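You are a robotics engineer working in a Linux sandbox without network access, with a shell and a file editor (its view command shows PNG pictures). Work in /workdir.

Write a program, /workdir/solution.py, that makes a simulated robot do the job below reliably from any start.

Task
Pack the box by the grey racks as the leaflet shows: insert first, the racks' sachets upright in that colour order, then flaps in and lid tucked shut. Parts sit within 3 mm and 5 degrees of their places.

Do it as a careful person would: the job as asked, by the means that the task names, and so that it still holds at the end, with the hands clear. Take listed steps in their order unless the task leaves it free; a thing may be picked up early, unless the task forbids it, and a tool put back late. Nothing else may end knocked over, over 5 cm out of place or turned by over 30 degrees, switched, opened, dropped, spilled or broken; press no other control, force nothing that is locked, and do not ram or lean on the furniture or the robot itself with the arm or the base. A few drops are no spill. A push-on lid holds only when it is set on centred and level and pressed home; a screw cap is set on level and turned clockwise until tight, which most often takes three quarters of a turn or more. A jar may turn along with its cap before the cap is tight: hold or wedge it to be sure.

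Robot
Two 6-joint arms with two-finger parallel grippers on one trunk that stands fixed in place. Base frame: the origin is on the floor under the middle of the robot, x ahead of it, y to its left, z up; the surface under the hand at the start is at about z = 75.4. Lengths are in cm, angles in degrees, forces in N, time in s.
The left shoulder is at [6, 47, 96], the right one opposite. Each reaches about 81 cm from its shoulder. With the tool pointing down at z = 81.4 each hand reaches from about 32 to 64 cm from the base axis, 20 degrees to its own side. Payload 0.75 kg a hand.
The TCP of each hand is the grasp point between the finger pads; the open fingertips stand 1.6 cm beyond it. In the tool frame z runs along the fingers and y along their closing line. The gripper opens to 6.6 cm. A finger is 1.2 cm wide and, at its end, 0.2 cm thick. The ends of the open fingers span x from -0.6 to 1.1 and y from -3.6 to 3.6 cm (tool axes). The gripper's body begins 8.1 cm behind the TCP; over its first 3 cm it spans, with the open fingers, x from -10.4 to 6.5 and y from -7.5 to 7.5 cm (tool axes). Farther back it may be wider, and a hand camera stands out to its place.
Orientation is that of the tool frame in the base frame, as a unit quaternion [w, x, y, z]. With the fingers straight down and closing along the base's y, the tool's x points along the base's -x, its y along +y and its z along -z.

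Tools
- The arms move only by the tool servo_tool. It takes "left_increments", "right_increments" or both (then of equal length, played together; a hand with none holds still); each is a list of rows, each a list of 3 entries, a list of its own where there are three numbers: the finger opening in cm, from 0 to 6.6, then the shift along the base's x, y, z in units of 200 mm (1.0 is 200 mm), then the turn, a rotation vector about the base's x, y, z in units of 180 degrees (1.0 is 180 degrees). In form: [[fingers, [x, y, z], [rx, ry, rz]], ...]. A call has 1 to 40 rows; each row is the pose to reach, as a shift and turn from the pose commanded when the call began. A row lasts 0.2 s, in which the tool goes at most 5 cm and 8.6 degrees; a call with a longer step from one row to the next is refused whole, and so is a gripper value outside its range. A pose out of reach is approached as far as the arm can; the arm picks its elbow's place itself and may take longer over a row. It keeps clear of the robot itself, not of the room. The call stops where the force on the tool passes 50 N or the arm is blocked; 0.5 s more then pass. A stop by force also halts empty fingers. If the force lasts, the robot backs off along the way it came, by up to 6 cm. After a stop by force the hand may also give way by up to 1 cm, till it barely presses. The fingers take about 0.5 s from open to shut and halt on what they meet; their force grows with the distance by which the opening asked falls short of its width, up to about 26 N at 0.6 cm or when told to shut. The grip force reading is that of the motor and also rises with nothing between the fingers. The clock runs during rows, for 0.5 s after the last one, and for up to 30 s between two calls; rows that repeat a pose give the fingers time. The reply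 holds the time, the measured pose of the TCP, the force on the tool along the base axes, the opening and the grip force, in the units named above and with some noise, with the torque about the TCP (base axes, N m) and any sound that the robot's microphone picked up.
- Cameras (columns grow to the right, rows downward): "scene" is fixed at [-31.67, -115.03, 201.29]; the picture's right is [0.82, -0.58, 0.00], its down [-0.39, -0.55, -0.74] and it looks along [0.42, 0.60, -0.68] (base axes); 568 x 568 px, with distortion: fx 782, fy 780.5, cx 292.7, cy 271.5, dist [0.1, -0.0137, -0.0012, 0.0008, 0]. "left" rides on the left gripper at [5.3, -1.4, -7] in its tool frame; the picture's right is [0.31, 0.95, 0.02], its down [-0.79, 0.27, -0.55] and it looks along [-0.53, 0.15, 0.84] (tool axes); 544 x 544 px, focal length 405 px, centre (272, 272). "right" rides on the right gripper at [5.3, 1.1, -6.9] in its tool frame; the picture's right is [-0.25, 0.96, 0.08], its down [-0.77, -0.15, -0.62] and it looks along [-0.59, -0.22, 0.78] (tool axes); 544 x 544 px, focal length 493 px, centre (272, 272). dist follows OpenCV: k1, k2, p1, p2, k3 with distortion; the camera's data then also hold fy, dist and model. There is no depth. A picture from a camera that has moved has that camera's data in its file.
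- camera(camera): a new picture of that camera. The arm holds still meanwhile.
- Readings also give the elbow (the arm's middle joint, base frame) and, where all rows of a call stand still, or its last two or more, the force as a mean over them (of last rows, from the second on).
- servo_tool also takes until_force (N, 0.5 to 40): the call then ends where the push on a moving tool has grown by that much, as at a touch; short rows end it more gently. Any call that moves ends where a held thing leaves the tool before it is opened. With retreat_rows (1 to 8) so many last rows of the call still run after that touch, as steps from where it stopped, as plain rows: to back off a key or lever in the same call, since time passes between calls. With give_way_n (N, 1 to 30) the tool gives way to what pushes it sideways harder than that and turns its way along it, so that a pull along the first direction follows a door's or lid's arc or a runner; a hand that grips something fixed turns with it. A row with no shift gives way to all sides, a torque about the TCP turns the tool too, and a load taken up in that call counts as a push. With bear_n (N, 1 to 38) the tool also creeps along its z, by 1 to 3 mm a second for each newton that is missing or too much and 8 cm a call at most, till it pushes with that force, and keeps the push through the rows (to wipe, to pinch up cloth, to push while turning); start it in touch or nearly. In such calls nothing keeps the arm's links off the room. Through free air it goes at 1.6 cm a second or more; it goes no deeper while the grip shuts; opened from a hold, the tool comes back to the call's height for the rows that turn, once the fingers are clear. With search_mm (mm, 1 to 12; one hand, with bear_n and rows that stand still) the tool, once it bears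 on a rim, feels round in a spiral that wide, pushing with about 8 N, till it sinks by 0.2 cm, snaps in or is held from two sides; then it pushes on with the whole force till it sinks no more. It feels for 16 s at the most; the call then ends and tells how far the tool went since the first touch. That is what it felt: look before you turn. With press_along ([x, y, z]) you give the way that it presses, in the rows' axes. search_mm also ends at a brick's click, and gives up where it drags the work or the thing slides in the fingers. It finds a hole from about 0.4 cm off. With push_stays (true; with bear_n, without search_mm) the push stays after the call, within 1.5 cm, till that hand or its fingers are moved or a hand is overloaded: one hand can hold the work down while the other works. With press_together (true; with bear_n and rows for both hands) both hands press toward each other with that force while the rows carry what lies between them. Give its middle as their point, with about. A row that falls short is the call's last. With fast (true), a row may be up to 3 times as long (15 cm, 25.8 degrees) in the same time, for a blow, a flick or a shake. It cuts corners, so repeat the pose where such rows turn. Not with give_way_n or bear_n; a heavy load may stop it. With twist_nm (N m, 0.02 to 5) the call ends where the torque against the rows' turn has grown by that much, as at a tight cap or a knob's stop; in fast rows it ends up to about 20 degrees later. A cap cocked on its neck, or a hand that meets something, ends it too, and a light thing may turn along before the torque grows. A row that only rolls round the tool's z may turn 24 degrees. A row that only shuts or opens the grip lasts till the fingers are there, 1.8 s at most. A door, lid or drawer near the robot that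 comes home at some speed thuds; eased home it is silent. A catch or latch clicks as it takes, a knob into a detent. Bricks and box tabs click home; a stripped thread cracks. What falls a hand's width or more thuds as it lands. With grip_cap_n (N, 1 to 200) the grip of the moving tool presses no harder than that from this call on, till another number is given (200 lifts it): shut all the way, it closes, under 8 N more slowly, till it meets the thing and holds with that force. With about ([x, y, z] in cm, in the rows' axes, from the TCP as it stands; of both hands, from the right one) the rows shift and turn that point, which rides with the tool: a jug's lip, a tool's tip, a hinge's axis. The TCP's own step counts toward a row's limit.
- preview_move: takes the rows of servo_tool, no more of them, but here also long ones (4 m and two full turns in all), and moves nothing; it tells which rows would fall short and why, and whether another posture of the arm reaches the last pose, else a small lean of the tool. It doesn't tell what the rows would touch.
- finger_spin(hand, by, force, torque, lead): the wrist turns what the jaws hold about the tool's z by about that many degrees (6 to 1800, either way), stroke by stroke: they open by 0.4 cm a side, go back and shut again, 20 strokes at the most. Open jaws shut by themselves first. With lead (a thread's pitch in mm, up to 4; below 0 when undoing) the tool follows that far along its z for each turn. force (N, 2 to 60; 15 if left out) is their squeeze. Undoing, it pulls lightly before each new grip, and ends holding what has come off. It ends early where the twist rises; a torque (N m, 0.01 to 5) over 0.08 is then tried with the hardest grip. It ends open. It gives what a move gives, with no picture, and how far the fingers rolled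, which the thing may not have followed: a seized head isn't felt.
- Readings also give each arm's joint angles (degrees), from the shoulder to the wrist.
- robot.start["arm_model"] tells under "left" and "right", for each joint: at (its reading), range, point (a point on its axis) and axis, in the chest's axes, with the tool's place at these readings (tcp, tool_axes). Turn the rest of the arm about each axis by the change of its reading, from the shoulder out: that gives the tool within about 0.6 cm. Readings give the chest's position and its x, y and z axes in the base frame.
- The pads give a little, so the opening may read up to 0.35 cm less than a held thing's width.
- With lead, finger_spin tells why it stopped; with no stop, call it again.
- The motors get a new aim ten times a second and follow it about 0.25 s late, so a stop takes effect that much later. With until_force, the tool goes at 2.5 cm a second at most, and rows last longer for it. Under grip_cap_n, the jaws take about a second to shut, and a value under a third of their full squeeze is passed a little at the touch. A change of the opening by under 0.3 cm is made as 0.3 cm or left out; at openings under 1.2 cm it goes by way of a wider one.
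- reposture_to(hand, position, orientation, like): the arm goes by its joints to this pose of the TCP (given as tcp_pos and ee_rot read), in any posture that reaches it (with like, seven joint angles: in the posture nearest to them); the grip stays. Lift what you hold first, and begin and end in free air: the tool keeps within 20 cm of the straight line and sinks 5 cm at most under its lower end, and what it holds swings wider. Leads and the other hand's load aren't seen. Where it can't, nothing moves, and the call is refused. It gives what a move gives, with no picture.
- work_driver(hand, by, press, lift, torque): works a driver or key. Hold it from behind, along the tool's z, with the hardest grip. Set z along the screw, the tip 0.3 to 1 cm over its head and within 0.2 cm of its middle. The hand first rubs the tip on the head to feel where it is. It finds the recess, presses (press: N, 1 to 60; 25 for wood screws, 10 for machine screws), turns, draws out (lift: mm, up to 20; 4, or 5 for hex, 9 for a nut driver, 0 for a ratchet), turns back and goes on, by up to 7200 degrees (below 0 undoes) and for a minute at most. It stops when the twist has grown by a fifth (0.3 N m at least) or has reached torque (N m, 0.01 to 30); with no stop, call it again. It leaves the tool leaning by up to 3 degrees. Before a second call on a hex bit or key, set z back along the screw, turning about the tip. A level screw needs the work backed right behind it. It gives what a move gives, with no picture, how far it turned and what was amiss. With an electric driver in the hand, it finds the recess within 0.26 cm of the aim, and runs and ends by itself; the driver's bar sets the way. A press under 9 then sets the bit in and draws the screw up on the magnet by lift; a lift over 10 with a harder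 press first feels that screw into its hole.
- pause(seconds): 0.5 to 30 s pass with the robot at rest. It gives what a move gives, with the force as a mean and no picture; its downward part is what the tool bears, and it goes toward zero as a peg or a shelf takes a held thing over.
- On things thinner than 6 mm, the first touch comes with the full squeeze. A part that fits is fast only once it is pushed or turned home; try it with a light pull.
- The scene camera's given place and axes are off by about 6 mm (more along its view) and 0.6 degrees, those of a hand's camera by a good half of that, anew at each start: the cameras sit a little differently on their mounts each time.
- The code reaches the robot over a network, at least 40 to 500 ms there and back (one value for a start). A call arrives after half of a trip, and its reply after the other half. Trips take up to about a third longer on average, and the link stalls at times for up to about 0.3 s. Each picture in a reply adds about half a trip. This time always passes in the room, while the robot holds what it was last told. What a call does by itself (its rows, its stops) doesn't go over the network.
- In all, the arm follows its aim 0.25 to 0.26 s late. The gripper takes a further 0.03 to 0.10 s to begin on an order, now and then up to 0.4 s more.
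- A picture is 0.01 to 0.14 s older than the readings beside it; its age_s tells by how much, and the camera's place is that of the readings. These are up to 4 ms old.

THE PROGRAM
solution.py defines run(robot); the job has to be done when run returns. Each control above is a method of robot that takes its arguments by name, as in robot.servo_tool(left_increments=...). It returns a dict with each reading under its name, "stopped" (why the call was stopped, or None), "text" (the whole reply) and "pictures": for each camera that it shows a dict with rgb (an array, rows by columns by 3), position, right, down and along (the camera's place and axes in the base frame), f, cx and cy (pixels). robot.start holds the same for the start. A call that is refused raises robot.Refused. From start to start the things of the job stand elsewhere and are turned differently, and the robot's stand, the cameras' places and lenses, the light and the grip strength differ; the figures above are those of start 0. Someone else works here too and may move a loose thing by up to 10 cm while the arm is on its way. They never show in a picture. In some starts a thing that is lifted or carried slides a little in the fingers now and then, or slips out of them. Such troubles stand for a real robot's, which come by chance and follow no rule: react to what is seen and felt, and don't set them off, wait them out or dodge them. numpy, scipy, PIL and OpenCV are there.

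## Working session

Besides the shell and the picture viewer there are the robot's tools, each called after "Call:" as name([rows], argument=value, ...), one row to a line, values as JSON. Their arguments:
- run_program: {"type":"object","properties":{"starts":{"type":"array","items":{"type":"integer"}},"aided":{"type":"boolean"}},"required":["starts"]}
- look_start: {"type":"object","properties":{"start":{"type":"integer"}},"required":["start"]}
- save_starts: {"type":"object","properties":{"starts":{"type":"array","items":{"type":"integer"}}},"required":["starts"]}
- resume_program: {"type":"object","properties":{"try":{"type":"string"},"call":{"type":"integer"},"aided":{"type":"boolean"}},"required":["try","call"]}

Start 0 reads:
time_s: 0.0
left_tcp_pos: [28.86, -2.91, 97.96]
left_ee_rot: [-0.003, 0.001, 1.0, 0.007]
left_wrist_force: [1.6, -1.7, 1.6]
left_moment: [0.04, 0.03, 0.0]
left_gripper_width: 6.6
left_grip_force: 0.0
left_joint angles: [65.4, 45.7, 0.0, 34.3, 0.0, 100.9, 65.3]
left_elbow: [16.71, 23.7, 112.7]
right_tcp_pos: [39.4, -41.2, 110.7]
right_ee_rot: [-0.005, -0.001, 1.0, -0.003]
right_wrist_force: [-0.5, 0.2, -0.1]
right_moment: [0.02, -0.03, 0.01]
right_gripper_width: 6.6
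right_grip_force: 0.2
right_joint angles: [10.0, -2.9, 0.0, 84.4, -0.2, 99.1, 9.8]
right_elbow: [10.4, -46.19, 126.3]
chest position: [0.01, 0.01, 96.01]
chest axes: [[1.0, -0.0001, 0.0], [0.0001, 1.0, 0.0], [0.0, 0.0, 1.0]]
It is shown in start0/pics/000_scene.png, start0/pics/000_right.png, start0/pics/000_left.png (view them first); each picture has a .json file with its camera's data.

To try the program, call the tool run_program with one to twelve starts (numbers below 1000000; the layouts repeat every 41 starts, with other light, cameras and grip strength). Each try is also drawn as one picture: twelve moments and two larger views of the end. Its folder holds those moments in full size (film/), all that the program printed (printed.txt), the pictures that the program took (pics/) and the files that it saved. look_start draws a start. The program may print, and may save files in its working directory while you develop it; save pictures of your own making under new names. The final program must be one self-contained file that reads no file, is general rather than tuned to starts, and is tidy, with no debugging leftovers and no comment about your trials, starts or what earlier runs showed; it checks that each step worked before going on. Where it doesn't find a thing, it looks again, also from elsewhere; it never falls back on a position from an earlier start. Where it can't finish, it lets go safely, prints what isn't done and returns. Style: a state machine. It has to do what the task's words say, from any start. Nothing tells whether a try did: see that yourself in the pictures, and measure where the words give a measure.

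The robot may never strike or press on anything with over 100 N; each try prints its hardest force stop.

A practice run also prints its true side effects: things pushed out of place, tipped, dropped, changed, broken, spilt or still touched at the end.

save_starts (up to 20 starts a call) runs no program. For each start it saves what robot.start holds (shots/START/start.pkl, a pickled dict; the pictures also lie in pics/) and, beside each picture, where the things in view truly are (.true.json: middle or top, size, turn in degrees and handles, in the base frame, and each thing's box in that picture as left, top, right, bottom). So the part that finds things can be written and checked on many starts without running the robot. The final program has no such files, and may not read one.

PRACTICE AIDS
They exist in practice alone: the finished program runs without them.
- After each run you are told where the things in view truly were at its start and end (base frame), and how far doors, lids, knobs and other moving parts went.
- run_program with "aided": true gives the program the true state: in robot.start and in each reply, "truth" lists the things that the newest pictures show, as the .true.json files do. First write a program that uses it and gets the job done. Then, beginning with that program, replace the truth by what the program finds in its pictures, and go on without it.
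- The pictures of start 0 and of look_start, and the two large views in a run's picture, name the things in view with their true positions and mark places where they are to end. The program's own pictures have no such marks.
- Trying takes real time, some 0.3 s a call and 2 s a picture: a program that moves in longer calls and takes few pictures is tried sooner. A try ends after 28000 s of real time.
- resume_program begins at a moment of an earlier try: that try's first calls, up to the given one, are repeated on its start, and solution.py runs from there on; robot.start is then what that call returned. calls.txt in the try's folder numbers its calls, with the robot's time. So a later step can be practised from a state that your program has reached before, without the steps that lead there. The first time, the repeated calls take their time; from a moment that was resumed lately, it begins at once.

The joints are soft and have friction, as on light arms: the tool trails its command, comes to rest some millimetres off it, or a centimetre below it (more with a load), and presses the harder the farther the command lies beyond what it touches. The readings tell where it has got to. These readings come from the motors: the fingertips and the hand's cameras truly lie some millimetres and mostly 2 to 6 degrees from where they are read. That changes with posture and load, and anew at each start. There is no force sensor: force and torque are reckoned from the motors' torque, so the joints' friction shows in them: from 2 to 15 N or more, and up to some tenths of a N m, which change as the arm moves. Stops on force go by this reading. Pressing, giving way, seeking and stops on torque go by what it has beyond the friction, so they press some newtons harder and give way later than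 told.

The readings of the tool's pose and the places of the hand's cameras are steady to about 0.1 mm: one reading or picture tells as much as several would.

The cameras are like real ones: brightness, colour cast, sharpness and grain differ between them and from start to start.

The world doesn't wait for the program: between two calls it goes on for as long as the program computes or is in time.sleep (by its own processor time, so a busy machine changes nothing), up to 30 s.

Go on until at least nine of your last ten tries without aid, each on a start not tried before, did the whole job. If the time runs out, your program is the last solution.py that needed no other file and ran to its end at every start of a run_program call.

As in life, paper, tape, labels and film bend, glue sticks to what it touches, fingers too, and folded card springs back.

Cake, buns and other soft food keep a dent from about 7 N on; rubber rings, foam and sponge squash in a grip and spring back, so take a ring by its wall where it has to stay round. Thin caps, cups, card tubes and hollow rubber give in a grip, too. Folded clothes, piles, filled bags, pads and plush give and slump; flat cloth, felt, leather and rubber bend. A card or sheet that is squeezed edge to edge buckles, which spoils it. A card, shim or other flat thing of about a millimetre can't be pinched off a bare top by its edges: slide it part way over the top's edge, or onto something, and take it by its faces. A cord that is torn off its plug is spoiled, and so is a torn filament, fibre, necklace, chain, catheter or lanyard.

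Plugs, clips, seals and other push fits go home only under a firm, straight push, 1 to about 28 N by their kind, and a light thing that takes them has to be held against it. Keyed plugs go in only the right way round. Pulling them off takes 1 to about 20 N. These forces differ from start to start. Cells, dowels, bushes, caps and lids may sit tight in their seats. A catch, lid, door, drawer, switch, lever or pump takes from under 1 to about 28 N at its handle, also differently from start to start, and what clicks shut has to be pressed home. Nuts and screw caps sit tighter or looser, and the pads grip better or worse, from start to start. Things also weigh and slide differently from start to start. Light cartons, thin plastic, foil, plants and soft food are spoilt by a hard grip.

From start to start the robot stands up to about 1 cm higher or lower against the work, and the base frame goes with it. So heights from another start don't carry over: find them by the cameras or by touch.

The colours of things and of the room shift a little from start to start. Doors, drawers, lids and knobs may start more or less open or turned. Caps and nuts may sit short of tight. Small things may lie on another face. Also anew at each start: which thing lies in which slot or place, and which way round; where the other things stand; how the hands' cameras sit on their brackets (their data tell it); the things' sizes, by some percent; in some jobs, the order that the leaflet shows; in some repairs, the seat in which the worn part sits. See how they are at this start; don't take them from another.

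```bash
cd /workdir; ls -laR . | head -50; cat start0/pics/*.json; nproc; python3 -c "import cv2, scipy, numpy; print(cv2.__version__, scipy.__version__, numpy.__version__)"
```

```text
.:
total 16
drwxr-xr-x  4 agent agent 4096 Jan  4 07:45 .
drwxr-xr-x 22 root  root  4096 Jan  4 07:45 ..
drwxr-xr-x  2 agent agent 4096 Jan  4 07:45 pics
drwxr-xr-x  3 agent agent 4096 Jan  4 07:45 start0

./pics:
total 8
drwxr-xr-x 2 agent agent 4096 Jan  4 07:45 .
drwxr-xr-x 4 agent agent 4096 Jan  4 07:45 ..

./start0:
total 12
drwxr-xr-x 3 agent agent 4096 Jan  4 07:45 .
drwxr-xr-x 4 agent agent 4096 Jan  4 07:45 ..
drwxr-xr-x 2 agent agent 4096 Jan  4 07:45 pics

./start0/pics:
total 1320
drwxr-xr-x 2 agent agent   4096 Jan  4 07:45 .
drwxr-xr-x 3 agent agent   4096 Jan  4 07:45 ..
-rw-r--r-- 1 agent agent    197 Jan  1  1970 000_left.json
-rw-r--r-- 1 agent agent 385588 Jan  1  1970 000_left.png
-rw-r--r-- 1 agent agent    196 Jan  1  1970 000_right.json
-rw-r--r-- 1 agent agent 515175 Jan  1  1970 000_right.png
-rw-r--r-- 1 agent agent    274 Jan  1  1970 000_scene.json
-rw-r--r-- 1 agent agent 425370 Jan  1  1970 000_scene.png
{"position": [23.65, -4.46, 105.03], "right": [-0.3141, 0.9494, -0.0078], "down": [0.7921, 0.2665, 0.5491], "along": [0.5234, 0.1663, -0.8357], "f": 404.7, "cx": 272.0, "cy": 272.0, "age_s": 0.035}{"position": [34.24, -40.0, 117.62], "right": [0.251, 0.9642, -0.0858], "down": [0.773, -0.1463, 0.6173], "along": [0.5826, -0.2213, -0.7821], "f": 492.8, "cx": 272.0, "cy": 272.0, "age_s": 0.036}{"position": [-31.67, -115.03, 201.29], "right": [0.8176, -0.5758, 0.0], "down": [-0.3891, -0.5526, -0.737], "along": [0.4244, 0.6026, -0.6758], "f": 782.0, "cx": 292.7, "cy": 271.5, "fy": 780.5, "dist": [0.1, -0.0137, -0.0012, 0.0008, 0], "model": "radial", "age_s": 0.041}2
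4.12.0 1.16.1 2.3.5
```

View /workdir/start0/pics/000_scene.png

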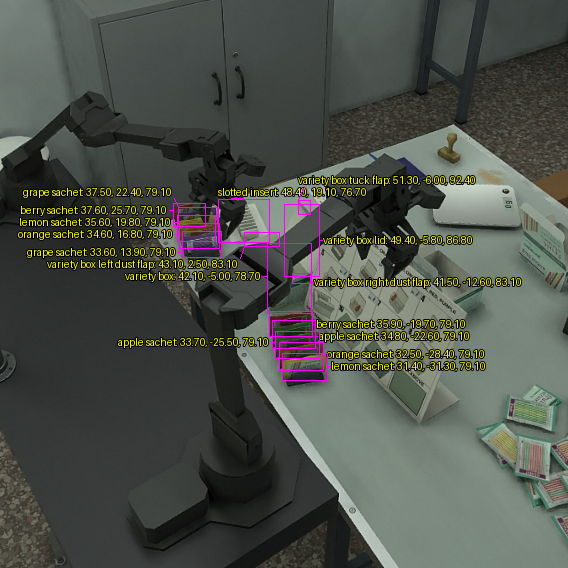

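View /workdir/start0/pics/000_right.png

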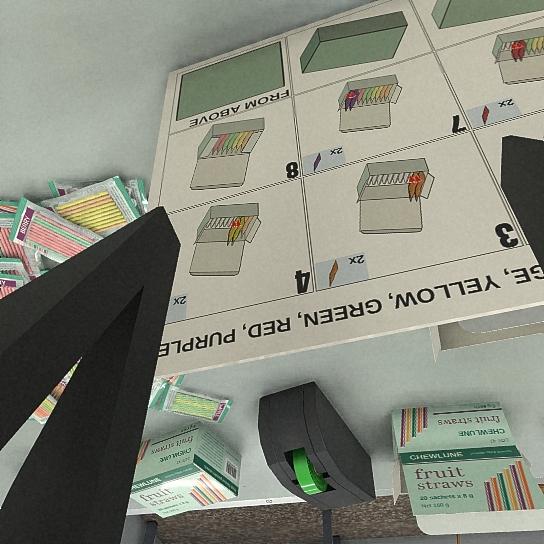

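View /workdir/start0/pics/000_left.png

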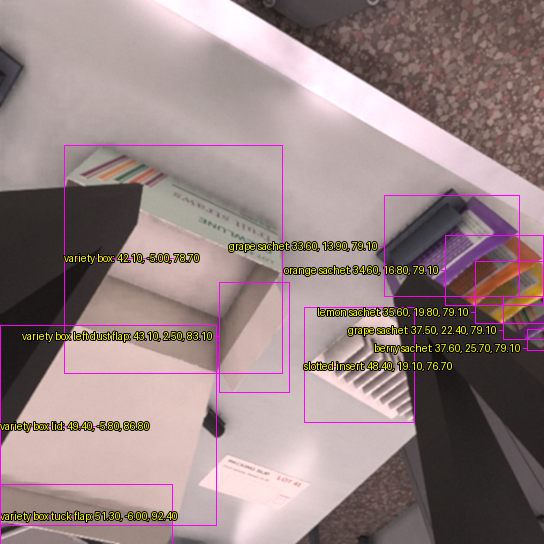

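Call:
save_starts(starts=[0,1,2,3,4,5,6,7,8,9,10,11,12,13,14,15,16,17,18,19])

```text
shots/0: start.pkl, pics/000_scene.true.json, pics/000_right.true.json, pics/000_left.true.json
shots/1: start.pkl, pics/000_scene.true.json, pics/000_right.true.json, pics/000_left.true.json
shots/2: start.pkl, pics/000_scene.true.json, pics/000_right.true.json, pics/000_left.true.json
shots/3: start.pkl, pics/000_scene.true.json, pics/000_right.true.json, pics/000_left.true.json
shots/4: start.pkl, pics/000_scene.true.json, pics/000_right.true.json, pics/000_left.true.json
shots/5: start.pkl, pics/000_scene.true.json, pics/000_right.true.json, pics/000_left.true.json
shots/6: start.pkl, pics/000_scene.true.json, pics/000_right.true.json, pics/000_left.true.json
shots/7: start.pkl, pics/000_scene.true.json, pics/000_right.true.json, pics/000_left.true.json
shots/8: start.pkl, pics/000_scene.true.json, pics/000_right.true.json, pics/000_left.true.json
shots/9: start.pkl, pics/000_scene.true.json, pics/000_right.true.json, pics/000_left.true.json
shots/10: start.pkl, pics/000_scene.true.json, pics/000_right.true.json, pics/000_left.true.json
shots/11: start.pkl, pics/000_scene.true.json, pics/000_right.true.json, pics/000_left.true.json
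shots/12: start.pkl, pics/000_scene.true.json, pics/000_right.true.json, pics/000_left.true.json
shots/13: start.pkl, pics/000_scene.true.json, pics/000_right.true.json, pics/000_left.true.json
shots/14: start.pkl, pics/000_scene.true.json, pics/000_right.true.json, pics/000_left.true.json
shots/15: start.pkl, pics/000_scene.true.json, pics/000_right.true.json, pics/000_left.true.json
shots/16: start.pkl, pics/000_scene.true.json, pics/000_right.true.json, pics/000_left.true.json
shots/17: start.pkl, pics/000_scene.true.json, pics/000_right.true.json, pics/000_left.true.json
shots/18: start.pkl, pics/000_scene.true.json, pics/000_right.true.json, pics/000_left.true.json
shots/19: start.pkl, pics/000_scene.true.json, pics/000_right.true.json, pics/000_left.true.json
```

Call:
look_start(start=1)

```text
time_s: 0.0
left_tcp_pos: [32.06, 15.06, 105.69]
left_ee_rot: [-0.004, 0.001, 1.0, 0.005]
left_wrist_force: [-0.4, 0.6, -0.6]
left_moment: [-0.05, -0.01, 0.02]
left_gripper_width: 6.61
left_grip_force: 0.0
left_joint angles: [50.8, 10.9, 0.0, 76.5, 0.0, 93.3, 50.7]
left_elbow: [13.29, 38.07, 124.31]
right_tcp_pos: [34.4, -8.17, 97.76]
right_ee_rot: [-0.003, 0.0, 1.0, -0.006]
right_wrist_force: [0.3, -0.5, -1.1]
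right_moment: [-0.02, -0.01, 0.03]
right_gripper_width: 6.61
right_grip_force: 0.0
right_joint angles: [53.9, 25.9, 0.0, 69.1, -0.1, 85.7, 53.8]
right_elbow: [16.91, -32.1, 120.41]
chest position: [-0.01, -0.0, 96.0]
chest axes: [[1.0, 0.0, 0.0], [0.0, 1.0, 0.0], [0.0, 0.0, 1.0]]
pictures: runs/002_start1/pics/000_scene.png, runs/002_start1/pics/000_right.png, runs/002_start1/pics/000_left.png
```

```bash
cd /workdir; cat shots/0/pics/000_scene.true.json | python3 -m json.tool --compact | head -c 7000; echo; python3 -c "
import pickle
d=pickle.load(open('shots/0/start.pkl','rb'))
for k,v in d.items():
    if k!='pictures': print(k,v)
    else:
        for c,p in v.items(): print(c,{a:(b if a!='rgb' else b.shape) for a,b in p.items()})
"; ls shots/0/pics
```

```text
{"time_s":0.0,"things":[{"name":"variety box","centre":[42.1,-5.0,78.7],"size":[14.1,10.5,6.6],"yaw":-96.0,"tilt":0,"foot_top_z":[75.3,82.0],"box":[267,243,311,313]},{"name":"slotted insert","centre":[48.4,19.1,76.7],"size":[13.5,9.8,2.7],"yaw":73.0,"tilt":0,"foot_top_z":[75.3,78.1],"box":[218,199,269,242]},{"name":"orange sachet","centre":[34.6,16.8,79.1],"corners":[[30.2,18.3,76.2],[39.0,15.3,76.2],[39.0,15.4,77.4],[30.2,18.4,77.4]],"top_z":82.1,"box":[179,223,219,248]},{"name":"orange sachet","centre":[32.5,-28.4,79.1],"corners":[[28.2,-26.7,82.1],[36.8,-30.1,82.1],[36.9,-30.0,76.2],[28.2,-26.6,76.2]],"top_z":82.1,"box":[279,342,323,370]},{"name":"lemon sachet","centre":[35.6,19.8,79.1],"corners":[[31.2,21.2,76.2],[40.0,18.2,76.2],[40.0,18.3,77.4],[31.3,21.4,77.4]],"top_z":82.1,"box":[177,215,215,241]},{"name":"lemon sachet","centre":[31.4,-31.3,79.1],"corners":[[27.1,-29.6,82.1],[35.7,-33.0,82.1],[35.7,-32.9,76.2],[27.1,-29.5,76.2]],"top_z":82.1,"box":[282,353,327,380]},{"name":"apple sachet","centre":[34.8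,-22.6,79.1],"corners":[[30.4,-21.1,76.2],[39.2,-24.2,78.5],[39.2,-24.0,76.2],[30.4,-21.0,77.4]],"top_z":82.1,"box":[272,320,315,348]},{"name":"apple sachet","centre":[33.7,-25.5,79.1],"corners":[[29.3,-23.8,76.2],[38.0,-27.2,76.2],[38.0,-27.1,82.1],[29.4,-23.7,82.1]],"top_z":82.1,"box":[275,331,319,358]},{"name":"berry sachet","centre":[37.6,25.7,79.1],"corners":[[33.2,27.1,77.4],[42.0,24.1,77.4],[42.1,24.2,76.2],[33.3,27.2,76.2]],"top_z":82.1,"box":[173,203,205,226]},{"name":"berry sachet","centre":[35.9,-19.7,79.1],"corners":[[31.6,-18.0,76.2],[40.2,-21.4,76.2],[40.3,-21.3,82.1],[31.6,-17.9,82.1]],"top_z":82.1,"box":[269,311,312,336]},{"name":"grape sachet","centre":[33.6,13.9,79.1],"corners":[[29.2,15.4,76.2],[38.0,12.3,76.2],[38.0,12.4,77.4],[29.2,15.5,77.4]],"top_z":82.1,"box":[182,231,221,257]},{"name":"grape sachet","centre":[37.5,22.4,79.1],"corners":[[33.0,23.7,77.4],[41.9,21.0,77.4],[41.9,21.1,76.2],[33.0,23.9,76.2]],"top_z":82.1,"box":[178,207,217,223]},{"name":"variety box left dust flap","centre":[43.1,2.5,83.1],"handles":[[42.9,3.1,84.0]],"moves":"turns","axis":[-0.99,0.11,0.0],"pivot":[42.8,2.0,82.0],"now":118.0,"shut_open":[0.0,150.0],"box":[244,232,279,246]},{"name":"variety box right dust flap","centre":[41.5,-12.6,83.1],"handles":[[41.2,-13.1,84.0]],"moves":"turns","axis":[0.99,-0.11,0.0],"pivot":[41.3,-12.0,82.0],"now":118.0,"shut_open":[0.0,150.0],"box":[292,273,310,283]},{"name":"variety box tuck flap","centre":[51.3,-6.0,92.4],"handles":[[51.3,-6.0,93.0]],"moves":"turns","axis":[0.11,0.99,0.0],"pivot":[51.6,-6.0,91.4],"now":62.0,"shut_open":[10.0,80.0],"box":[298,200,310,214]},{"name":"variety box lid","centre":[49.4,-5.8,86.8],"handles":[[51.6,-6.0,91.4]],"moves":"turns","axis":[0.11,0.99,0.0],"pivot":[47.3,-5.6,82.1],"now":115.0,"shut_open":[0.0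,115.0],"box":[284,204,319,276]}]}

stopped None
text time_s: 0.0
left_tcp_pos: [28.86, -2.91, 97.96]
left_ee_rot: [-0.003, 0.001, 1.0, 0.007]
left_wrist_force: [1.6, -1.7, 1.6]
left_moment: [0.04, 0.03, 0.0]
left_gripper_width: 6.6
left_grip_force: 0.0
left_joint angles: [65.4, 45.7, 0.0, 34.3, 0.0, 100.9, 65.3]
left_elbow: [16.71, 23.7, 112.7]
right_tcp_pos: [39.4, -41.2, 110.7]
right_ee_rot: [-0.005, -0.001, 1.0, -0.003]
right_wrist_force: [-0.5, 0.2, -0.1]
right_moment: [0.02, -0.03, 0.01]
right_gripper_width: 6.6
right_grip_force: 0.2
right_joint angles: [10.0, -2.9, 0.0, 84.4, -0.2, 99.1, 9.8]
right_elbow: [10.4, -46.19, 126.3]
chest position: [0.01, 0.01, 96.01]
chest axes: [[1.0, -0.0001, 0.0], [0.0001, 1.0, 0.0], [0.0, 0.0, 1.0]]
time_s 0.0
left_tcp_pos [28.86, -2.91, 97.96]
left_ee_rot [-0.003, 0.001, 1.0, 0.007]
left_wrist_force [1.6, -1.7, 1.6]
left_moment [0.04, 0.03, 0.0]
left_gripper_width 6.6
left_grip_force 0.0
left_joint angles [65.4, 45.7, 0.0, 34.3, 0.0, 100.9, 65.3]
left_elbow [16.71, 23.7, 112.7]
right_tcp_pos [39.4, -41.2, 110.7]
right_ee_rot [-0.005, -0.001, 1.0, -0.003]
right_wrist_force [-0.5, 0.2, -0.1]
right_moment [0.02, -0.03, 0.01]
right_gripper_width 6.6
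right_grip_force 0.2
right_joint angles [10.0, -2.9, 0.0, 84.4, -0.2, 99.1, 9.8]
right_elbow [10.4, -46.19, 126.3]
chest position [0.01, 0.01, 96.01]
chest axes [[1.0, -0.0001, 0.0], [0.0001, 1.0, 0.0], [0.0, 0.0, 1.0]]
scene {'position': array([ -31.67, -115.03,  201.29]), 'right': array([ 0.8176, -0.5758,  0.    ]), 'down': array([-0.3891, -0.5526, -0.737 ]), 'along': array([ 0.4244,  0.6026, -0.6758]), 'f': 782.0, 'cx': 292.7, 'cy': 271.5, 'fy': 780.5, 'dist': array([ 0.1   , -0.0137, -0.0012,  0.0008,  0.    ]), 'model': 'radial', 'age_s': 0.041, 'rgb': (568, 568, 3)}
right {'position': array([ 34.24, -40.  , 117.62]), 'right': array([ 0.251 ,  0.9642, -0.0858]), 'down': array([ 0.773 , -0.1463,  0.6173]), 'along': array([ 0.5826, -0.2213, -0.7821]), 'f': 492.8, 'cx': 272.0, 'cy': 272.0, 'age_s': 0.036, 'rgb': (544, 544, 3)}
left {'position': array([ 23.65,  -4.46, 105.03]), 'right': array([-0.3141,  0.9494, -0.0078]), 'down': array([0.7921, 0.2665, 0.5491]), 'along': array([ 0.5234,  0.1663, -0.8357]), 'f': 404.7, 'cx': 272.0, 'cy': 272.0, 'age_s': 0.035, 'rgb': (544, 544, 3)}
arm_model {'left': {'at': [65.4, 45.7, 0.0, 34.27, -0.01, 100.87, 65.28], 'range': [[-175.0, 175.0], [-104.0, 70.0], [0.0, 0.0], [2.0, 178.0], [-175.0, 175.0], [-105.0, 126.0], [-175.0, 175.0]], 'point': [[6.0, 47.0, -4.81], [6.0, 47.0, 0.0], [6.0, 47.0, 0.0], [16.67, 23.7, 16.69], [24.87, 5.79, 20.18], [28.96, -3.16, 21.92], [28.9, -3.02, 11.44]], 'axis': [[0.0, 0.0, -1.0], [0.9093, 0.4162, 0.0], [0.0, 0.0, 0.0], [0.9093, 0.4162, 0.0], [-0.4099, 0.8953, -0.1742], [0.9092, 0.4163, 0.0003], [0.0058, -0.0133, 0.9999]], 'slides': [False, False, False, False, False, False, False], 'tcp': [28.86, -2.9, 1.95], 'tool_axes': [[-1.0, 0.0012, 0.005], [0.0012, 0.9999, 0.0133], [-0.005, 0.0133, -0.9999]]},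 'right': {'at': [9.98, -2.86, 0.0, 84.39, -0.19, 99.11, 9.78], 'range': [[-175.0, 175.0], [-104.0, 70.0], [0.0, 0.0], [2.0, 178.0], [-175.0, 175.0], [-105.0, 126.0], [-175.0, 175.0]], 'point': [[6.0, -47.0, -4.8], [6.0, -47.0, 0.0], [6.0, -47.0, 0.0], [10.39, -46.23, 30.26], [29.87, -42.8, 33.2], [39.61, -41.09, 34.68], [39.5, -41.14, 24.2]], 'axis': [[0.0, 0.0, 1.0], [-0.1732, 0.9849, 0.0], [0.0, 0.0, 0.0], [-0.1732, 0.9849, 0.0], [0.9742, 0.1713, 0.1472], [-0.1728, 0.985, -0.0032], [-0.0106, -0.0051, -0.9999]], 'slides': [False, False, False, False, False, False, False], 'tcp': [39.41, -41.19, 14.7], 'tool_axes': [[-1.0, -0.002, 0.0098], [-0.0021, 1.0, -0.0051], [-0.0098, -0.0051, -0.9999]]}}
000_left.json
000_left.png
000_left.true.json
000_right.json
000_right.png
000_right.true.json
000_scene.json
000_scene.png
000_scene.true.json
```

View /workdir/runs/002_start1/pics/000_scene.png

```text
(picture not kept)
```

View /workdir/runs/002_start1/pics/000_right.png

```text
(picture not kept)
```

View /workdir/runs/002_start1/pics/000_left.png

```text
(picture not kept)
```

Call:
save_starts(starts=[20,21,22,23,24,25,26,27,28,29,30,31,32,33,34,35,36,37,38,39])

```text
shots/20: start.pkl, pics/000_scene.true.json, pics/000_right.true.json, pics/000_left.true.json
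shots/21: start.pkl, pics/000_scene.true.json, pics/000_right.true.json, pics/000_left.true.json
shots/22: start.pkl, pics/000_scene.true.json, pics/000_right.true.json, pics/000_left.true.json
shots/23: start.pkl, pics/000_scene.true.json, pics/000_right.true.json, pics/000_left.true.json
shots/24: start.pkl, pics/000_scene.true.json, pics/000_right.true.json, pics/000_left.true.json
shots/25: start.pkl, pics/000_scene.true.json, pics/000_right.true.json, pics/000_left.true.json
shots/26: start.pkl, pics/000_scene.true.json, pics/000_right.true.json, pics/000_left.true.json
shots/27: start.pkl, pics/000_scene.true.json, pics/000_right.true.json, pics/000_left.true.json
shots/28: start.pkl, pics/000_scene.true.json, pics/000_right.true.json, pics/000_left.true.json
shots/29: start.pkl, pics/000_scene.true.json, pics/000_right.true.json, pics/000_left.true.json
shots/30: start.pkl, pics/000_scene.true.json, pics/000_right.true.json, pics/000_left.true.json
shots/31: start.pkl, pics/000_scene.true.json, pics/000_right.true.json, pics/000_left.true.json
shots/32: start.pkl, pics/000_scene.true.json, pics/000_right.true.json, pics/000_left.true.json
shots/33: start.pkl, pics/000_scene.true.json, pics/000_right.true.json, pics/000_left.true.json
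shots/34: start.pkl, pics/000_scene.true.json, pics/000_right.true.json, pics/000_left.true.json
shots/35: start.pkl, pics/000_scene.true.json, pics/000_right.true.json, pics/000_left.true.json
shots/36: start.pkl, pics/000_scene.true.json, pics/000_right.true.json, pics/000_left.true.json
shots/37: start.pkl, pics/000_scene.true.json, pics/000_right.true.json, pics/000_left.true.json
shots/38: start.pkl, pics/000_scene.true.json, pics/000_right.true.json, pics/000_left.true.json
shots/39: start.pkl, pics/000_scene.true.json, pics/000_right.true.json, pics/000_left.true.json
```

```bash
cd /workdir; mkdir -p dev out; cat > dev/ov.py <<'E'
import pickle,json,numpy as np,cv2,glob
for s in range(40):
    T={}
    sach=[]
    for c in ['scene','left','right']:
        for t in json.load(open(f'shots/{s}/pics/000_{c}.true.json'))['things']:
            if 'sachet' in t['name']:
                if not any(t['centre']==u['centre'] for u in sach): sach.append(t)
            else: T[t['name']]=t
    d=pickle.load(open(f'shots/{s}/start.pkl','rb'))
    b=T.get('variety box');i=T.get('slotted insert')
    print(s,'box',b and (b['centre'],b['size'],b['yaw']),'ins',i and (i['centre'],i['size'],i['yaw']),[ (k.split()[-2][0]+k.split()[-1][0],v['now']) for k,v in T.items() if 'now' in v], [k for k in T if 'variety' not in k and 'insert' not in k])
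    sach.sort(key=lambda t:-t['centre'][1])
    print('    ',' '.join('%s(%.0f,%.0f)'%(t['name'][0],*t['centre'][:2]) for t in sach), 'cam',d['pictures']['scene']['position'],d['pictures']['scene']['f'],d['pictures']['scene']['rgb'].shape[:2], d['pictures']['left']['f'], d['pictures']['right']['f'],d['pictures']['left']['rgb'].shape[:2])
for k in range(0,40,12):
    ims=[cv2.resize(cv2.imread(f'shots/{s}/pics/000_scene.png'),(480,480)) if s<40 else np.zeros((480,480,3),np.uint8) for s in range(k,k+12)]
    for n,im in enumerate(ims): cv2.putText(im,str(k+n),(5,25),0,0.9,(0,255,255),2)
    cv2.imwrite(f'out/ov{k}.png',np.vstack([np.hstack(ims[r*4:r*4+4]) for r in range(3)]))
E
python3 dev/ov.py
```

```text
0 box ([42.1, -5.0, 78.7], [14.1, 10.5, 6.6], -96.0) ins ([48.4, 19.1, 76.7], [13.5, 9.8, 2.7], 73.0) [('df', 118.0), ('df', 118.0), ('tf', 62.0), ('bl', 115.0)] []
     b(38,26) g(38,22) l(36,20) o(35,17) g(34,14) b(36,-20) a(35,-23) a(34,-26) o(32,-28) l(31,-31) cam [ -31.67 -115.03  201.29] 782.0 (568, 568) 404.7 492.8 (544, 544)
1 box ([46.2, 0.6, 78.4], [14.1, 10.5, 6.7], -103.0) ins ([52.3, 17.6, 76.4], [13.5, 9.9, 2.7], -111.0) [('df', 118.0), ('tf', 62.0), ('bl', 115.0), ('df', 118.0)] []
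     o(39,27) b(37,24) l(39,21) l(39,17) a(39,14) b(40,-17) g(41,-20) o(42,-23) a(43,-26) g(44,-29) cam [ 16.06 -81.82 140.59] 659.4 (568, 568) 475.7 501.6 (544, 544)
2 box ([44.2, -3.0, 78.7], [14.1, 10.5, 6.7], -90.0) ins ([49.6, 15.2, 76.7], [13.5, 9.8, 2.7], -86.0) [('df', 118.0), ('df', 118.0), ('tf', 62.0)] []
     o(37,23) g(37,19) l(37,16) a(37,13) l(38,10) b(36,-14) a(36,-17) o(35,-20) s(35,-20) b(34,-23) g(34,-26) cam [  4.03 -19.77 175.99] 460.2 (568, 568) 508.2 469.7 (544, 544)
3 box ([46.7, 7.5, 78.2], [14.2, 10.5, 6.7], -74.0) ins ([47.5, 31.7, 76.2], [13.5, 9.9, 2.7], -88.0) [('df', 118.0), ('tf', 62.0), ('df', 118.0)] []
     b(32,34) b(32,31) o(32,28) g(32,25) l(32,22) l(37,-2) a(37,-6) a(38,-9) s(38,-9) o(38,-12) g(38,-15) cam [ -33.91 -118.98  186.42] 782.0 (568, 568) 458.5 457.6 (544, 544)
4 box ([51.4, 3.2, 77.8], [13.6, 10.1, 6.4], -66.0) ins ([61.7, 22.5, 75.9], [13.0, 9.5, 2.6], -82.0) [('df', 118.0), ('tf', 62.0), ('bl', 115.0)] []
     l(49,27) g(48,25) b(47,22) s(47,22) o(45,19) a(44,17) b(45,-12) o(46,-14) g(48,-17) l(49,-20) a(50,-23) cam [  25.51 -105.25  163.13] 789.8 (568, 568) 406.3 507.9 (544, 544)
5 box ([39.1, 8.9, 78.4], [13.4, 10.0, 6.3], -103.0) ins ([49.8, 29.7, 76.5], [12.8, 9.3, 2.6], -96.0) [('tf', 62.0), ('df', 118.0), ('bl', 115.0), ('df', 118.0)] []
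     a(38,35) b(39,32) g(38,30) l(38,27) b(38,24) o(39,-7) g(38,-10) l(38,-13) a(37,-16) o(36,-19) cam [-50.38  57.8  157.19] 759.0 (568, 568) 472.7 413.0 (544, 544)
6 box ([49.4, 2.1, 79.4], [14.4, 10.7, 6.8], -77.0) ins ([54.5, 27.9, 77.4], [13.8, 10.1, 2.8], -79.0) [('df', 118.0), ('tf', 62.0), ('bl', 115.0)] []
     l(40,30) g(39,28) g(38,24) s(39,24) a(39,21) a(38,18) o(45,-14) b(44,-17) o(45,-20) l(43,-23) b(42,-26) cam [ 10.97 -97.65 174.46] 774.2 (568, 568) 413.1 445.7 (544, 544)
7 box ([46.3, 1.1, 78.6], [14.3, 10.7, 6.7], -119.0) ins ([46.7, 18.6, 76.6], [13.7, 10.0, 2.8], -98.0) [('df', 118.0), ('df', 118.0), ('tf', 62.0)] []
     l(34,28) a(34,25) b(34,22) s(34,22) g(34,19) o(34,16) a(33,-16) b(34,-19) o(35,-22) l(35,-25) g(37,-28) cam [  0.54 -85.12 182.46] 766.5 (568, 568) 452.8 431.4 (544, 544)
8 box ([43.2, -3.2, 78.6], [14.2, 10.5, 6.7], -101.0) ins ([49.3, 19.0, 76.6], [13.5, 9.9, 2.7], -92.0) [('df', 118.0), ('tf', 62.0), ('bl', 115.0), ('df', 118.0)] []
     a(38,25) b(36,22) o(36,19) o(37,16) l(37,12) l(34,-19) b(35,-22) a(35,-25) g(35,-28) g(35,-31) cam [ -49.83 -123.19  180.18] 751.4 (568, 568) 438.5 404.0 (544, 544)
9 box ([44.2, 9.0, 78.2], [13.4, 10.0, 6.3], -124.0) ins ([47.8, 27.8, 76.3], [12.8, 9.3, 2.6], -89.0) [('df', 118.0), ('tf', 62.0), ('bl', 115.0), ('df', 118.0)] []
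     a(32,34) g(32,31) l(32,28) o(32,25) l(32,22) b(38,-9) o(39,-12) a(40,-15) b(40,-18) g(41,-21) cam [-15.57  43.9  147.  ] 674.2 (568, 568) 450.9 421.7 (544, 544)
10 box ([46.9, -1.5, 78.2], [14.1, 10.5, 6.7], -104.0) ins ([54.4, 17.9, 76.2], [13.5, 9.9, 2.7], -97.0) [('df', 118.0), ('tf', 62.0), ('bl', 115.0)] []
     l(38,21) b(38,18) g(38,15) o(38,12) a(37,8) a(37,-18) l(37,-22) b(37,-25) s(37,-25) g(38,-28) o(38,-31) cam [-27.59 -96.53 219.49] 797.7 (568, 568) 443.3 456.7 (544, 544)
11 box ([43.8, 4.4, 78.0], [13.9, 10.4, 6.6], -65.0) ins ([52.5, 25.7, 76.1], [13.3, 9.7, 2.7], -68.0) [('df', 118.0), ('tf', 62.0), ('bl', 115.0)] []
     l(36,28) b(37,26) a(39,23) s(39,23) o(40,20) g(41,18) o(42,-16) b(43,-19) g(43,-22) l(43,-25) a(44,-28) cam [-19.32  43.35 136.81] 606.5 (568, 568) 450.2 420.3 (544, 544)
12 box ([50.3, 9.6, 78.5], [13.6, 10.1, 6.4], -97.0) ins ([55.7, 30.1, 76.6], [13.0, 9.4, 2.6], -70.0) [('df', 118.0), ('df', 118.0)] []
     g(42,39) a(42,36) g(41,34) s(41,34) o(40,31) l(40,28) a(46,-1) l(44,-3) b(45,-7) s(45,-7) b(44,-10) o(44,-13) cam [ -9.89 -66.28 180.44] 721.9 (568, 568) 415.5 445.9 (544, 544)
13 box ([53.5, 7.2, 78.2], [13.6, 10.2, 6.4], -118.0) ins ([57.5, 27.1, 76.3], [13.0, 9.5, 2.6], 82.0) [('df', 118.0), ('tf', 62.0)] []
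     l(45,34) a(44,31) o(44,28) s(44,28) b(43,25) g(43,22) g(40,-4) o(42,-8) a(42,-11) s(42,-11) l(42,-14) b(43,-17) cam [-27.51  49.09 110.56] 635.1 (568, 568) 403.5 411.0 (544, 544)
14 box ([38.1, -1.4, 78.5], [13.8, 10.3, 6.5], 5.0) ins ([48.4, 14.6, 76.6], [13.2, 9.6, 2.7], -86.0) [('tf', 62.0), ('bl', 115.0), ('df', 118.0), ('df', 118.0)] []
     b(37,24) g(36,21) l(34,18) g(34,15) o(32,12) b(32,-16) a(32,-19) l(32,-22) a(32,-25) o(32,-28) cam [-18.31  48.27 139.93] 643.3 (568, 568) 457.7 465.8 (544, 544)
15 box ([49.1, -6.8, 78.9], [13.9, 10.3, 6.5], -112.0) ins ([54.3, 10.8, 77.0], [13.3, 9.7, 2.7], -83.0) [('df', 118.0), ('tf', 62.0), ('df', 118.0)] []
     b(38,15) o(39,12) a(40,9) s(40,9) b(42,6) l(43,3) g(44,-26) o(43,-30) l(42,-34) g(42,-37) a(41,-40) cam [ -4.34  42.4  137.94] 728.3 (568, 568) 504.2 489.3 (544, 544)
16 box ([53.7, 8.0, 77.7], [13.5, 10.1, 6.4], -97.0) ins ([55.1, 23.5, 75.8], [12.9, 9.4, 2.6], -106.0) [('df', 118.0), ('tf', 62.0)] []
     o(41,33) l(41,30) g(41,27) s(41,27) a(41,24) b(41,21) b(42,-6) o(42,-9) g(43,-12) s(43,-12) a(44,-15) l(44,-18) cam [ -6.82  50.92 192.2 ] 759.0 (568, 568) 460.1 492.6 (544, 544)
17 box ([47.1, 10.6, 78.2], [14.1, 10.5, 6.6], -74.0) ins ([48.4, 28.9, 76.2], [13.5, 9.8, 2.7], 116.0) [('df', 118.0), ('tf', 62.0), ('bl', 115.0), ('df', 118.0)] []
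     a(33,35) l(34,32) g(34,29) o(34,26) a(39,-4) l(40,-7) g(39,-10) s(39,-10) b(40,-13) b(38,-16) cam [ -31.93 -152.29  229.69] 766.5 (568, 568) 415.7 490.0 (544, 544)
18 box ([47.3, 1.1, 78.3], [13.4, 10.0, 6.3], -16.0) ins ([55.1, 23.1, 76.5], [12.8, 9.4, 2.6], -90.0) [('tf', 62.0), ('df', 118.0), ('bl', 115.0)] ['leaflet']
     l(44,26) b(44,23) g(44,20) o(43,17) l(43,14) g(43,-13) o(43,-16) b(43,-19) a(43,-22) a(43,-25) cam [ 10.33 -57.8  164.61] 572.5 (568, 568) 483.1 465.2 (544, 544)
19 box ([43.2, 2.1, 77.5], [14.3, 10.6, 6.7], -126.0) ins ([56.1, 22.2, 75.5], [13.7, 10.0, 2.8], -98.0) [('df', 118.0), ('tf', 62.0), ('df', 118.0), ('bl', 115.0)] []
     b(45,32) l(44,28) g(44,25) o(44,22) a(44,19) o(41,-10) g(40,-13) b(41,-16) l(40,-20) a(42,-23) cam [ 16.68 -76.48 141.59] 663.9 (568, 568) 476.7 440.4 (544, 544)
20 box ([47.6, 1.7, 78.4], [13.5, 10.1, 6.4], -99.0) ins ([52.7, 22.2, 76.5], [12.9, 9.4, 2.6], 93.0) [('df', 118.0), ('tf', 62.0)] ['leaflet']
     g(37,26) g(36,23) b(36,20) b(36,17) o(35,14) a(32,-13) o(32,-16) l(33,-19) s(33,-19) l(33,-22) a(33,-25) cam [-14.87  44.15 147.22] 638.2 (568, 568) 456.6 510.0 (544, 544)
21 box ([53.5, -5.0, 77.6], [13.9, 10.4, 6.6], -85.0) ins ([56.9, 15.6, 75.7], [13.3, 9.7, 2.7], -88.0) [('df', 118.0)] ['leaflet']
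     l(45,23) g(44,20) a(43,17) s(43,17) b(44,14) b(41,11) o(40,-19) l(41,-22) g(40,-25) s(40,-25) a(39,-28) o(37,-31) cam [  4.94 -81.71 134.53] 652.7 (568, 568) 457.9 408.5 (544, 544)
22 box ([46.4, 5.0, 78.6], [14.5, 10.8, 6.8], -103.0) ins ([50.7, 22.1, 76.5], [13.8, 10.1, 2.8], -98.0) [('df', 118.0), ('tf', 62.0), ('bl', 115.0), ('df', 118.0)] []
     l(39,30) a(37,27) l(38,23) b(36,21) o(37,17) g(37,-11) a(37,-15) o(38,-18) b(38,-21) g(39,-24) cam [-30.89 -95.11 215.22] 751.4 (568, 568) 494.8 412.8 (544, 544)
23 box ([50.1, -0.4, 77.6], [13.6, 10.1, 6.4], -87.0) ins ([48.9, 21.2, 75.7], [13.0, 9.5, 2.6], -82.0) [('df', 118.0), ('df', 118.0)] []
     g(37,24) g(36,21) a(36,18) s(36,18) o(36,15) a(35,12) o(42,-22) b(43,-25) l(44,-28) s(43,-28) l(44,-31) b(45,-34) cam [ 10.43 -79.98 141.54] 689.2 (568, 568) 503.3 410.3 (544, 544)
24 box ([45.7, -2.1, 79.0], [13.9, 10.3, 6.5], -59.0) ins ([47.4, 19.9, 77.1], [13.2, 9.7, 2.7], -94.0) [('df', 118.0), ('tf', 62.0), ('bl', 115.0)] ['leaflet']
     a(33,24) o(34,21) b(35,18) l(36,16) a(36,12) o(36,-22) s(36,-25) g(35,-25) g(36,-28) l(36,-31) cam [ -25.48 -104.3   213.5 ] 789.8 (568, 568) 406.9 462.5 (544, 544)
25 box ([40.2, 0.7, 79.0], [13.7, 10.2, 6.5], -93.0) ins ([50.6, 18.2, 77.1], [13.1, 9.6, 2.6], -110.0) [('df', 118.0), ('df', 118.0), ('tf', 62.0), ('bl', 115.0)] []
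     a(32,25) g(32,22) l(33,19) o(34,16) a(34,13) b(37,-13) b(37,-16) o(37,-19) g(37,-22) l(38,-25) cam [-11.15 -76.17 189.05] 753.6 (568, 568) 505.7 460.4 (544, 544)
26 box ([46.4, -2.2, 77.9], [14.1, 10.5, 6.6], -77.0) ins ([59.5, 19.7, 76.0], [13.4, 9.8, 2.7], -6.0) [('df', 118.0), ('tf', 62.0), ('df', 118.0), ('bl', 115.0)] []
     o(46,22) g(45,19) l(46,16) o(44,13) a(44,10) g(41,-14) b(41,-17) l(40,-20) b(40,-23) a(39,-26) cam [ 10.13 -73.45 148.68] 551.6 (568, 568) 446.6 464.3 (544, 544)
27 box ([44.1, -2.4, 77.4], [14.2, 10.6, 6.7], -90.0) ins ([51.6, 14.0, 75.5], [13.6, 9.9, 2.7], 91.0) [('df', 118.0), ('tf', 62.0), ('bl', 115.0), ('df', 118.0)] ['leaflet']
     g(41,24) g(39,22) l(39,18) b(38,15) o(37,12) o(35,-23) l(35,-27) a(36,-30) b(36,-33) cam [-22.82 -90.3  221.2 ] 774.2 (568, 568) 479.9 450.8 (544, 544)
28 box ([41.8, 5.6, 78.2], [13.6, 10.1, 6.4], -46.0) ins ([48.6, 22.8, 76.3], [13.0, 9.5, 2.6], -88.0) [('tf', 62.0), ('df', 118.0), ('bl', 115.0)] ['leaflet']
     b(36,32) l(36,29) a(38,26) a(37,23) o(38,20) o(32,-12) b(32,-15) g(32,-18) l(32,-21) g(32,-24) cam [-20.56 -52.78 141.69] 527.4 (568, 568) 426.0 483.3 (544, 544)
29 box ([42.9, 1.5, 77.8], [14.1, 10.5, 6.6], -122.0) ins ([49.8, 22.4, 75.8], [13.5, 9.8, 2.7], -98.0) [('tf', 62.0), ('df', 118.0), ('bl', 115.0), ('df', 118.0)] []
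     b(39,34) l(38,31) o(38,28) a(38,25) a(38,22) o(29,-9) g(29,-12) g(29,-16) b(28,-19) l(28,-22) cam [-12.68   0.56 149.72] 245.2 (568, 568) 414.1 472.6 (544, 544)
30 box ([48.3, -3.4, 78.2], [14.2, 10.6, 6.7], -77.0) ins ([50.6, 16.9, 76.2], [13.6, 9.9, 2.8], 106.0) [('df', 118.0), ('df', 118.0), ('tf', 62.0)] []
     b(36,22) o(35,18) a(37,16) s(37,16) o(38,13) a(40,10) g(42,-17) l(42,-20) l(42,-23) g(43,-26) b(43,-29) cam [ 19.29 -79.62 146.94] 735.9 (568, 568) 485.3 403.7 (544, 544)
31 box ([38.4, 3.7, 77.7], [14.5, 10.8, 6.8], -109.0) ins ([50.4, 20.6, 75.7], [13.8, 10.1, 2.8], -94.0) [('tf', 62.0), ('df', 118.0), ('bl', 115.0), ('df', 118.0)] []
     o(38,28) b(38,25) g(37,22) b(36,19) l(37,15) l(33,-12) a(32,-15) g(32,-19) o(32,-22) a(32,-25) cam [-63.74 -90.56 196.28] 759.0 (568, 568) 499.6 431.7 (544, 544)
32 box ([44.8, -1.9, 77.6], [14.1, 10.5, 6.6], -106.0) ins ([54.0, 25.2, 75.7], [13.4, 9.8, 2.7], -75.0) [('df', 118.0), ('df', 118.0), ('tf', 62.0)] []
     b(38,31) l(39,28) g(39,25) s(39,25) a(40,22) o(40,19) b(47,-14) a(48,-17) o(48,-20) g(48,-23) l(49,-26) cam [ 24.7  -79.92 139.22] 591.6 (568, 568) 461.7 505.7 (544, 544)
33 box ([49.7, 11.3, 78.7], [13.8, 10.3, 6.5], -78.0) ins ([53.8, 31.4, 76.8], [13.2, 9.6, 2.7], -86.0) [('df', 118.0), ('tf', 62.0), ('bl', 115.0)] []
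     a(38,37) o(38,34) b(39,31) s(39,31) l(39,28) g(40,25) a(39,-6) b(40,-9) o(38,-12) g(38,-15) l(38,-18) cam [ -30.41 -105.06  198.77] 759.0 (568, 568) 456.9 479.0 (544, 544)
34 box ([43.5, -2.7, 78.8], [13.6, 10.1, 6.4], -86.0) ins ([47.8, 19.9, 76.9], [13.0, 9.5, 2.6], -78.0) [('df', 118.0), ('tf', 62.0)] ['leaflet']
     b(31,17) a(31,14) l(31,11) l(31,8) g(32,5) g(32,-12) o(32,-15) b(32,-18) s(32,-18) o(32,-21) a(32,-24) cam [-14.56  41.07 148.96] 750.8 (568, 568) 501.1 407.5 (544, 544)
35 box ([48.0, -4.0, 78.0], [14.1, 10.5, 6.6], -79.0) ins ([55.3, 14.5, 76.1], [13.4, 9.8, 2.7], -78.0) [('df', 118.0), ('df', 118.0), ('tf', 62.0), ('bl', 115.0)] []
     g(43,21) o(42,18) a(39,16) b(41,12) g(40,9) o(40,-20) b(38,-22) l(38,-26) l(36,-28) a(35,-31) cam [-44.77 -75.7  220.77] 751.4 (568, 568) 447.1 440.8 (544, 544)
36 box ([51.7, -0.7, 77.8], [14.4, 10.7, 6.8], -80.0) ins ([56.7, 21.8, 75.8], [13.7, 10.0, 2.8], -84.0) [('df', 117.4), ('bl', 115.0), ('tf', 62.0)] []
     a(43,26) g(44,21) a(45,18) l(45,15) l(45,12) o(50,-16) o(48,-19) g(48,-22) s(48,-22) b(48,-25) b(47,-28) cam [ 24.78 -82.31 143.2 ] 676.4 (568, 568) 417.6 491.0 (544, 544)
37 box ([49.8, 2.3, 78.1], [14.0, 10.4, 6.6], -117.0) ins ([50.6, 20.3, 76.2], [13.4, 9.7, 2.7], -109.0) [('df', 118.0), ('tf', 62.0), ('bl', 115.0)] []
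     l(38,21) o(37,18) o(37,15) g(36,12) a(36,9) b(37,-19) b(36,-22) g(36,-25) s(36,-25) l(35,-28) a(35,-31) cam [ -2.83 -83.97 184.48] 774.2 (568, 568) 443.1 421.0 (544, 544)
38 box ([44.7, 4.9, 78.3], [14.4, 10.8, 6.8], -17.0) ins ([53.0, 24.6, 76.3], [13.8, 10.1, 2.8], -103.0) [('df', 118.0), ('tf', 62.0), ('bl', 115.0), ('df', 118.0)] []
     g(40,30) a(38,28) o(37,25) o(35,22) l(34,19) g(39,-8) l(37,-10) b(37,-14) b(34,-16) a(32,-19) cam [ -0.19  39.39 161.48] 607.8 (568, 568) 408.0 450.6 (544, 544)
39 box ([43.9, 11.0, 77.4], [14.5, 10.8, 6.8], -92.0) ins ([50.3, 31.1, 75.4], [13.8, 10.1, 2.8], -80.0) [('df', 118.0), ('tf', 62.0), ('bl', 115.0)] []
     b(34,36) a(36,33) l(37,30) o(38,26) b(38,23) a(37,-1) g(36,-4) l(36,-8) s(36,-8) o(36,-11) g(35,-14) cam [ -4.98  37.65 162.44] 559.5 (568, 568) 443.7 442.8 (544, 544)
```

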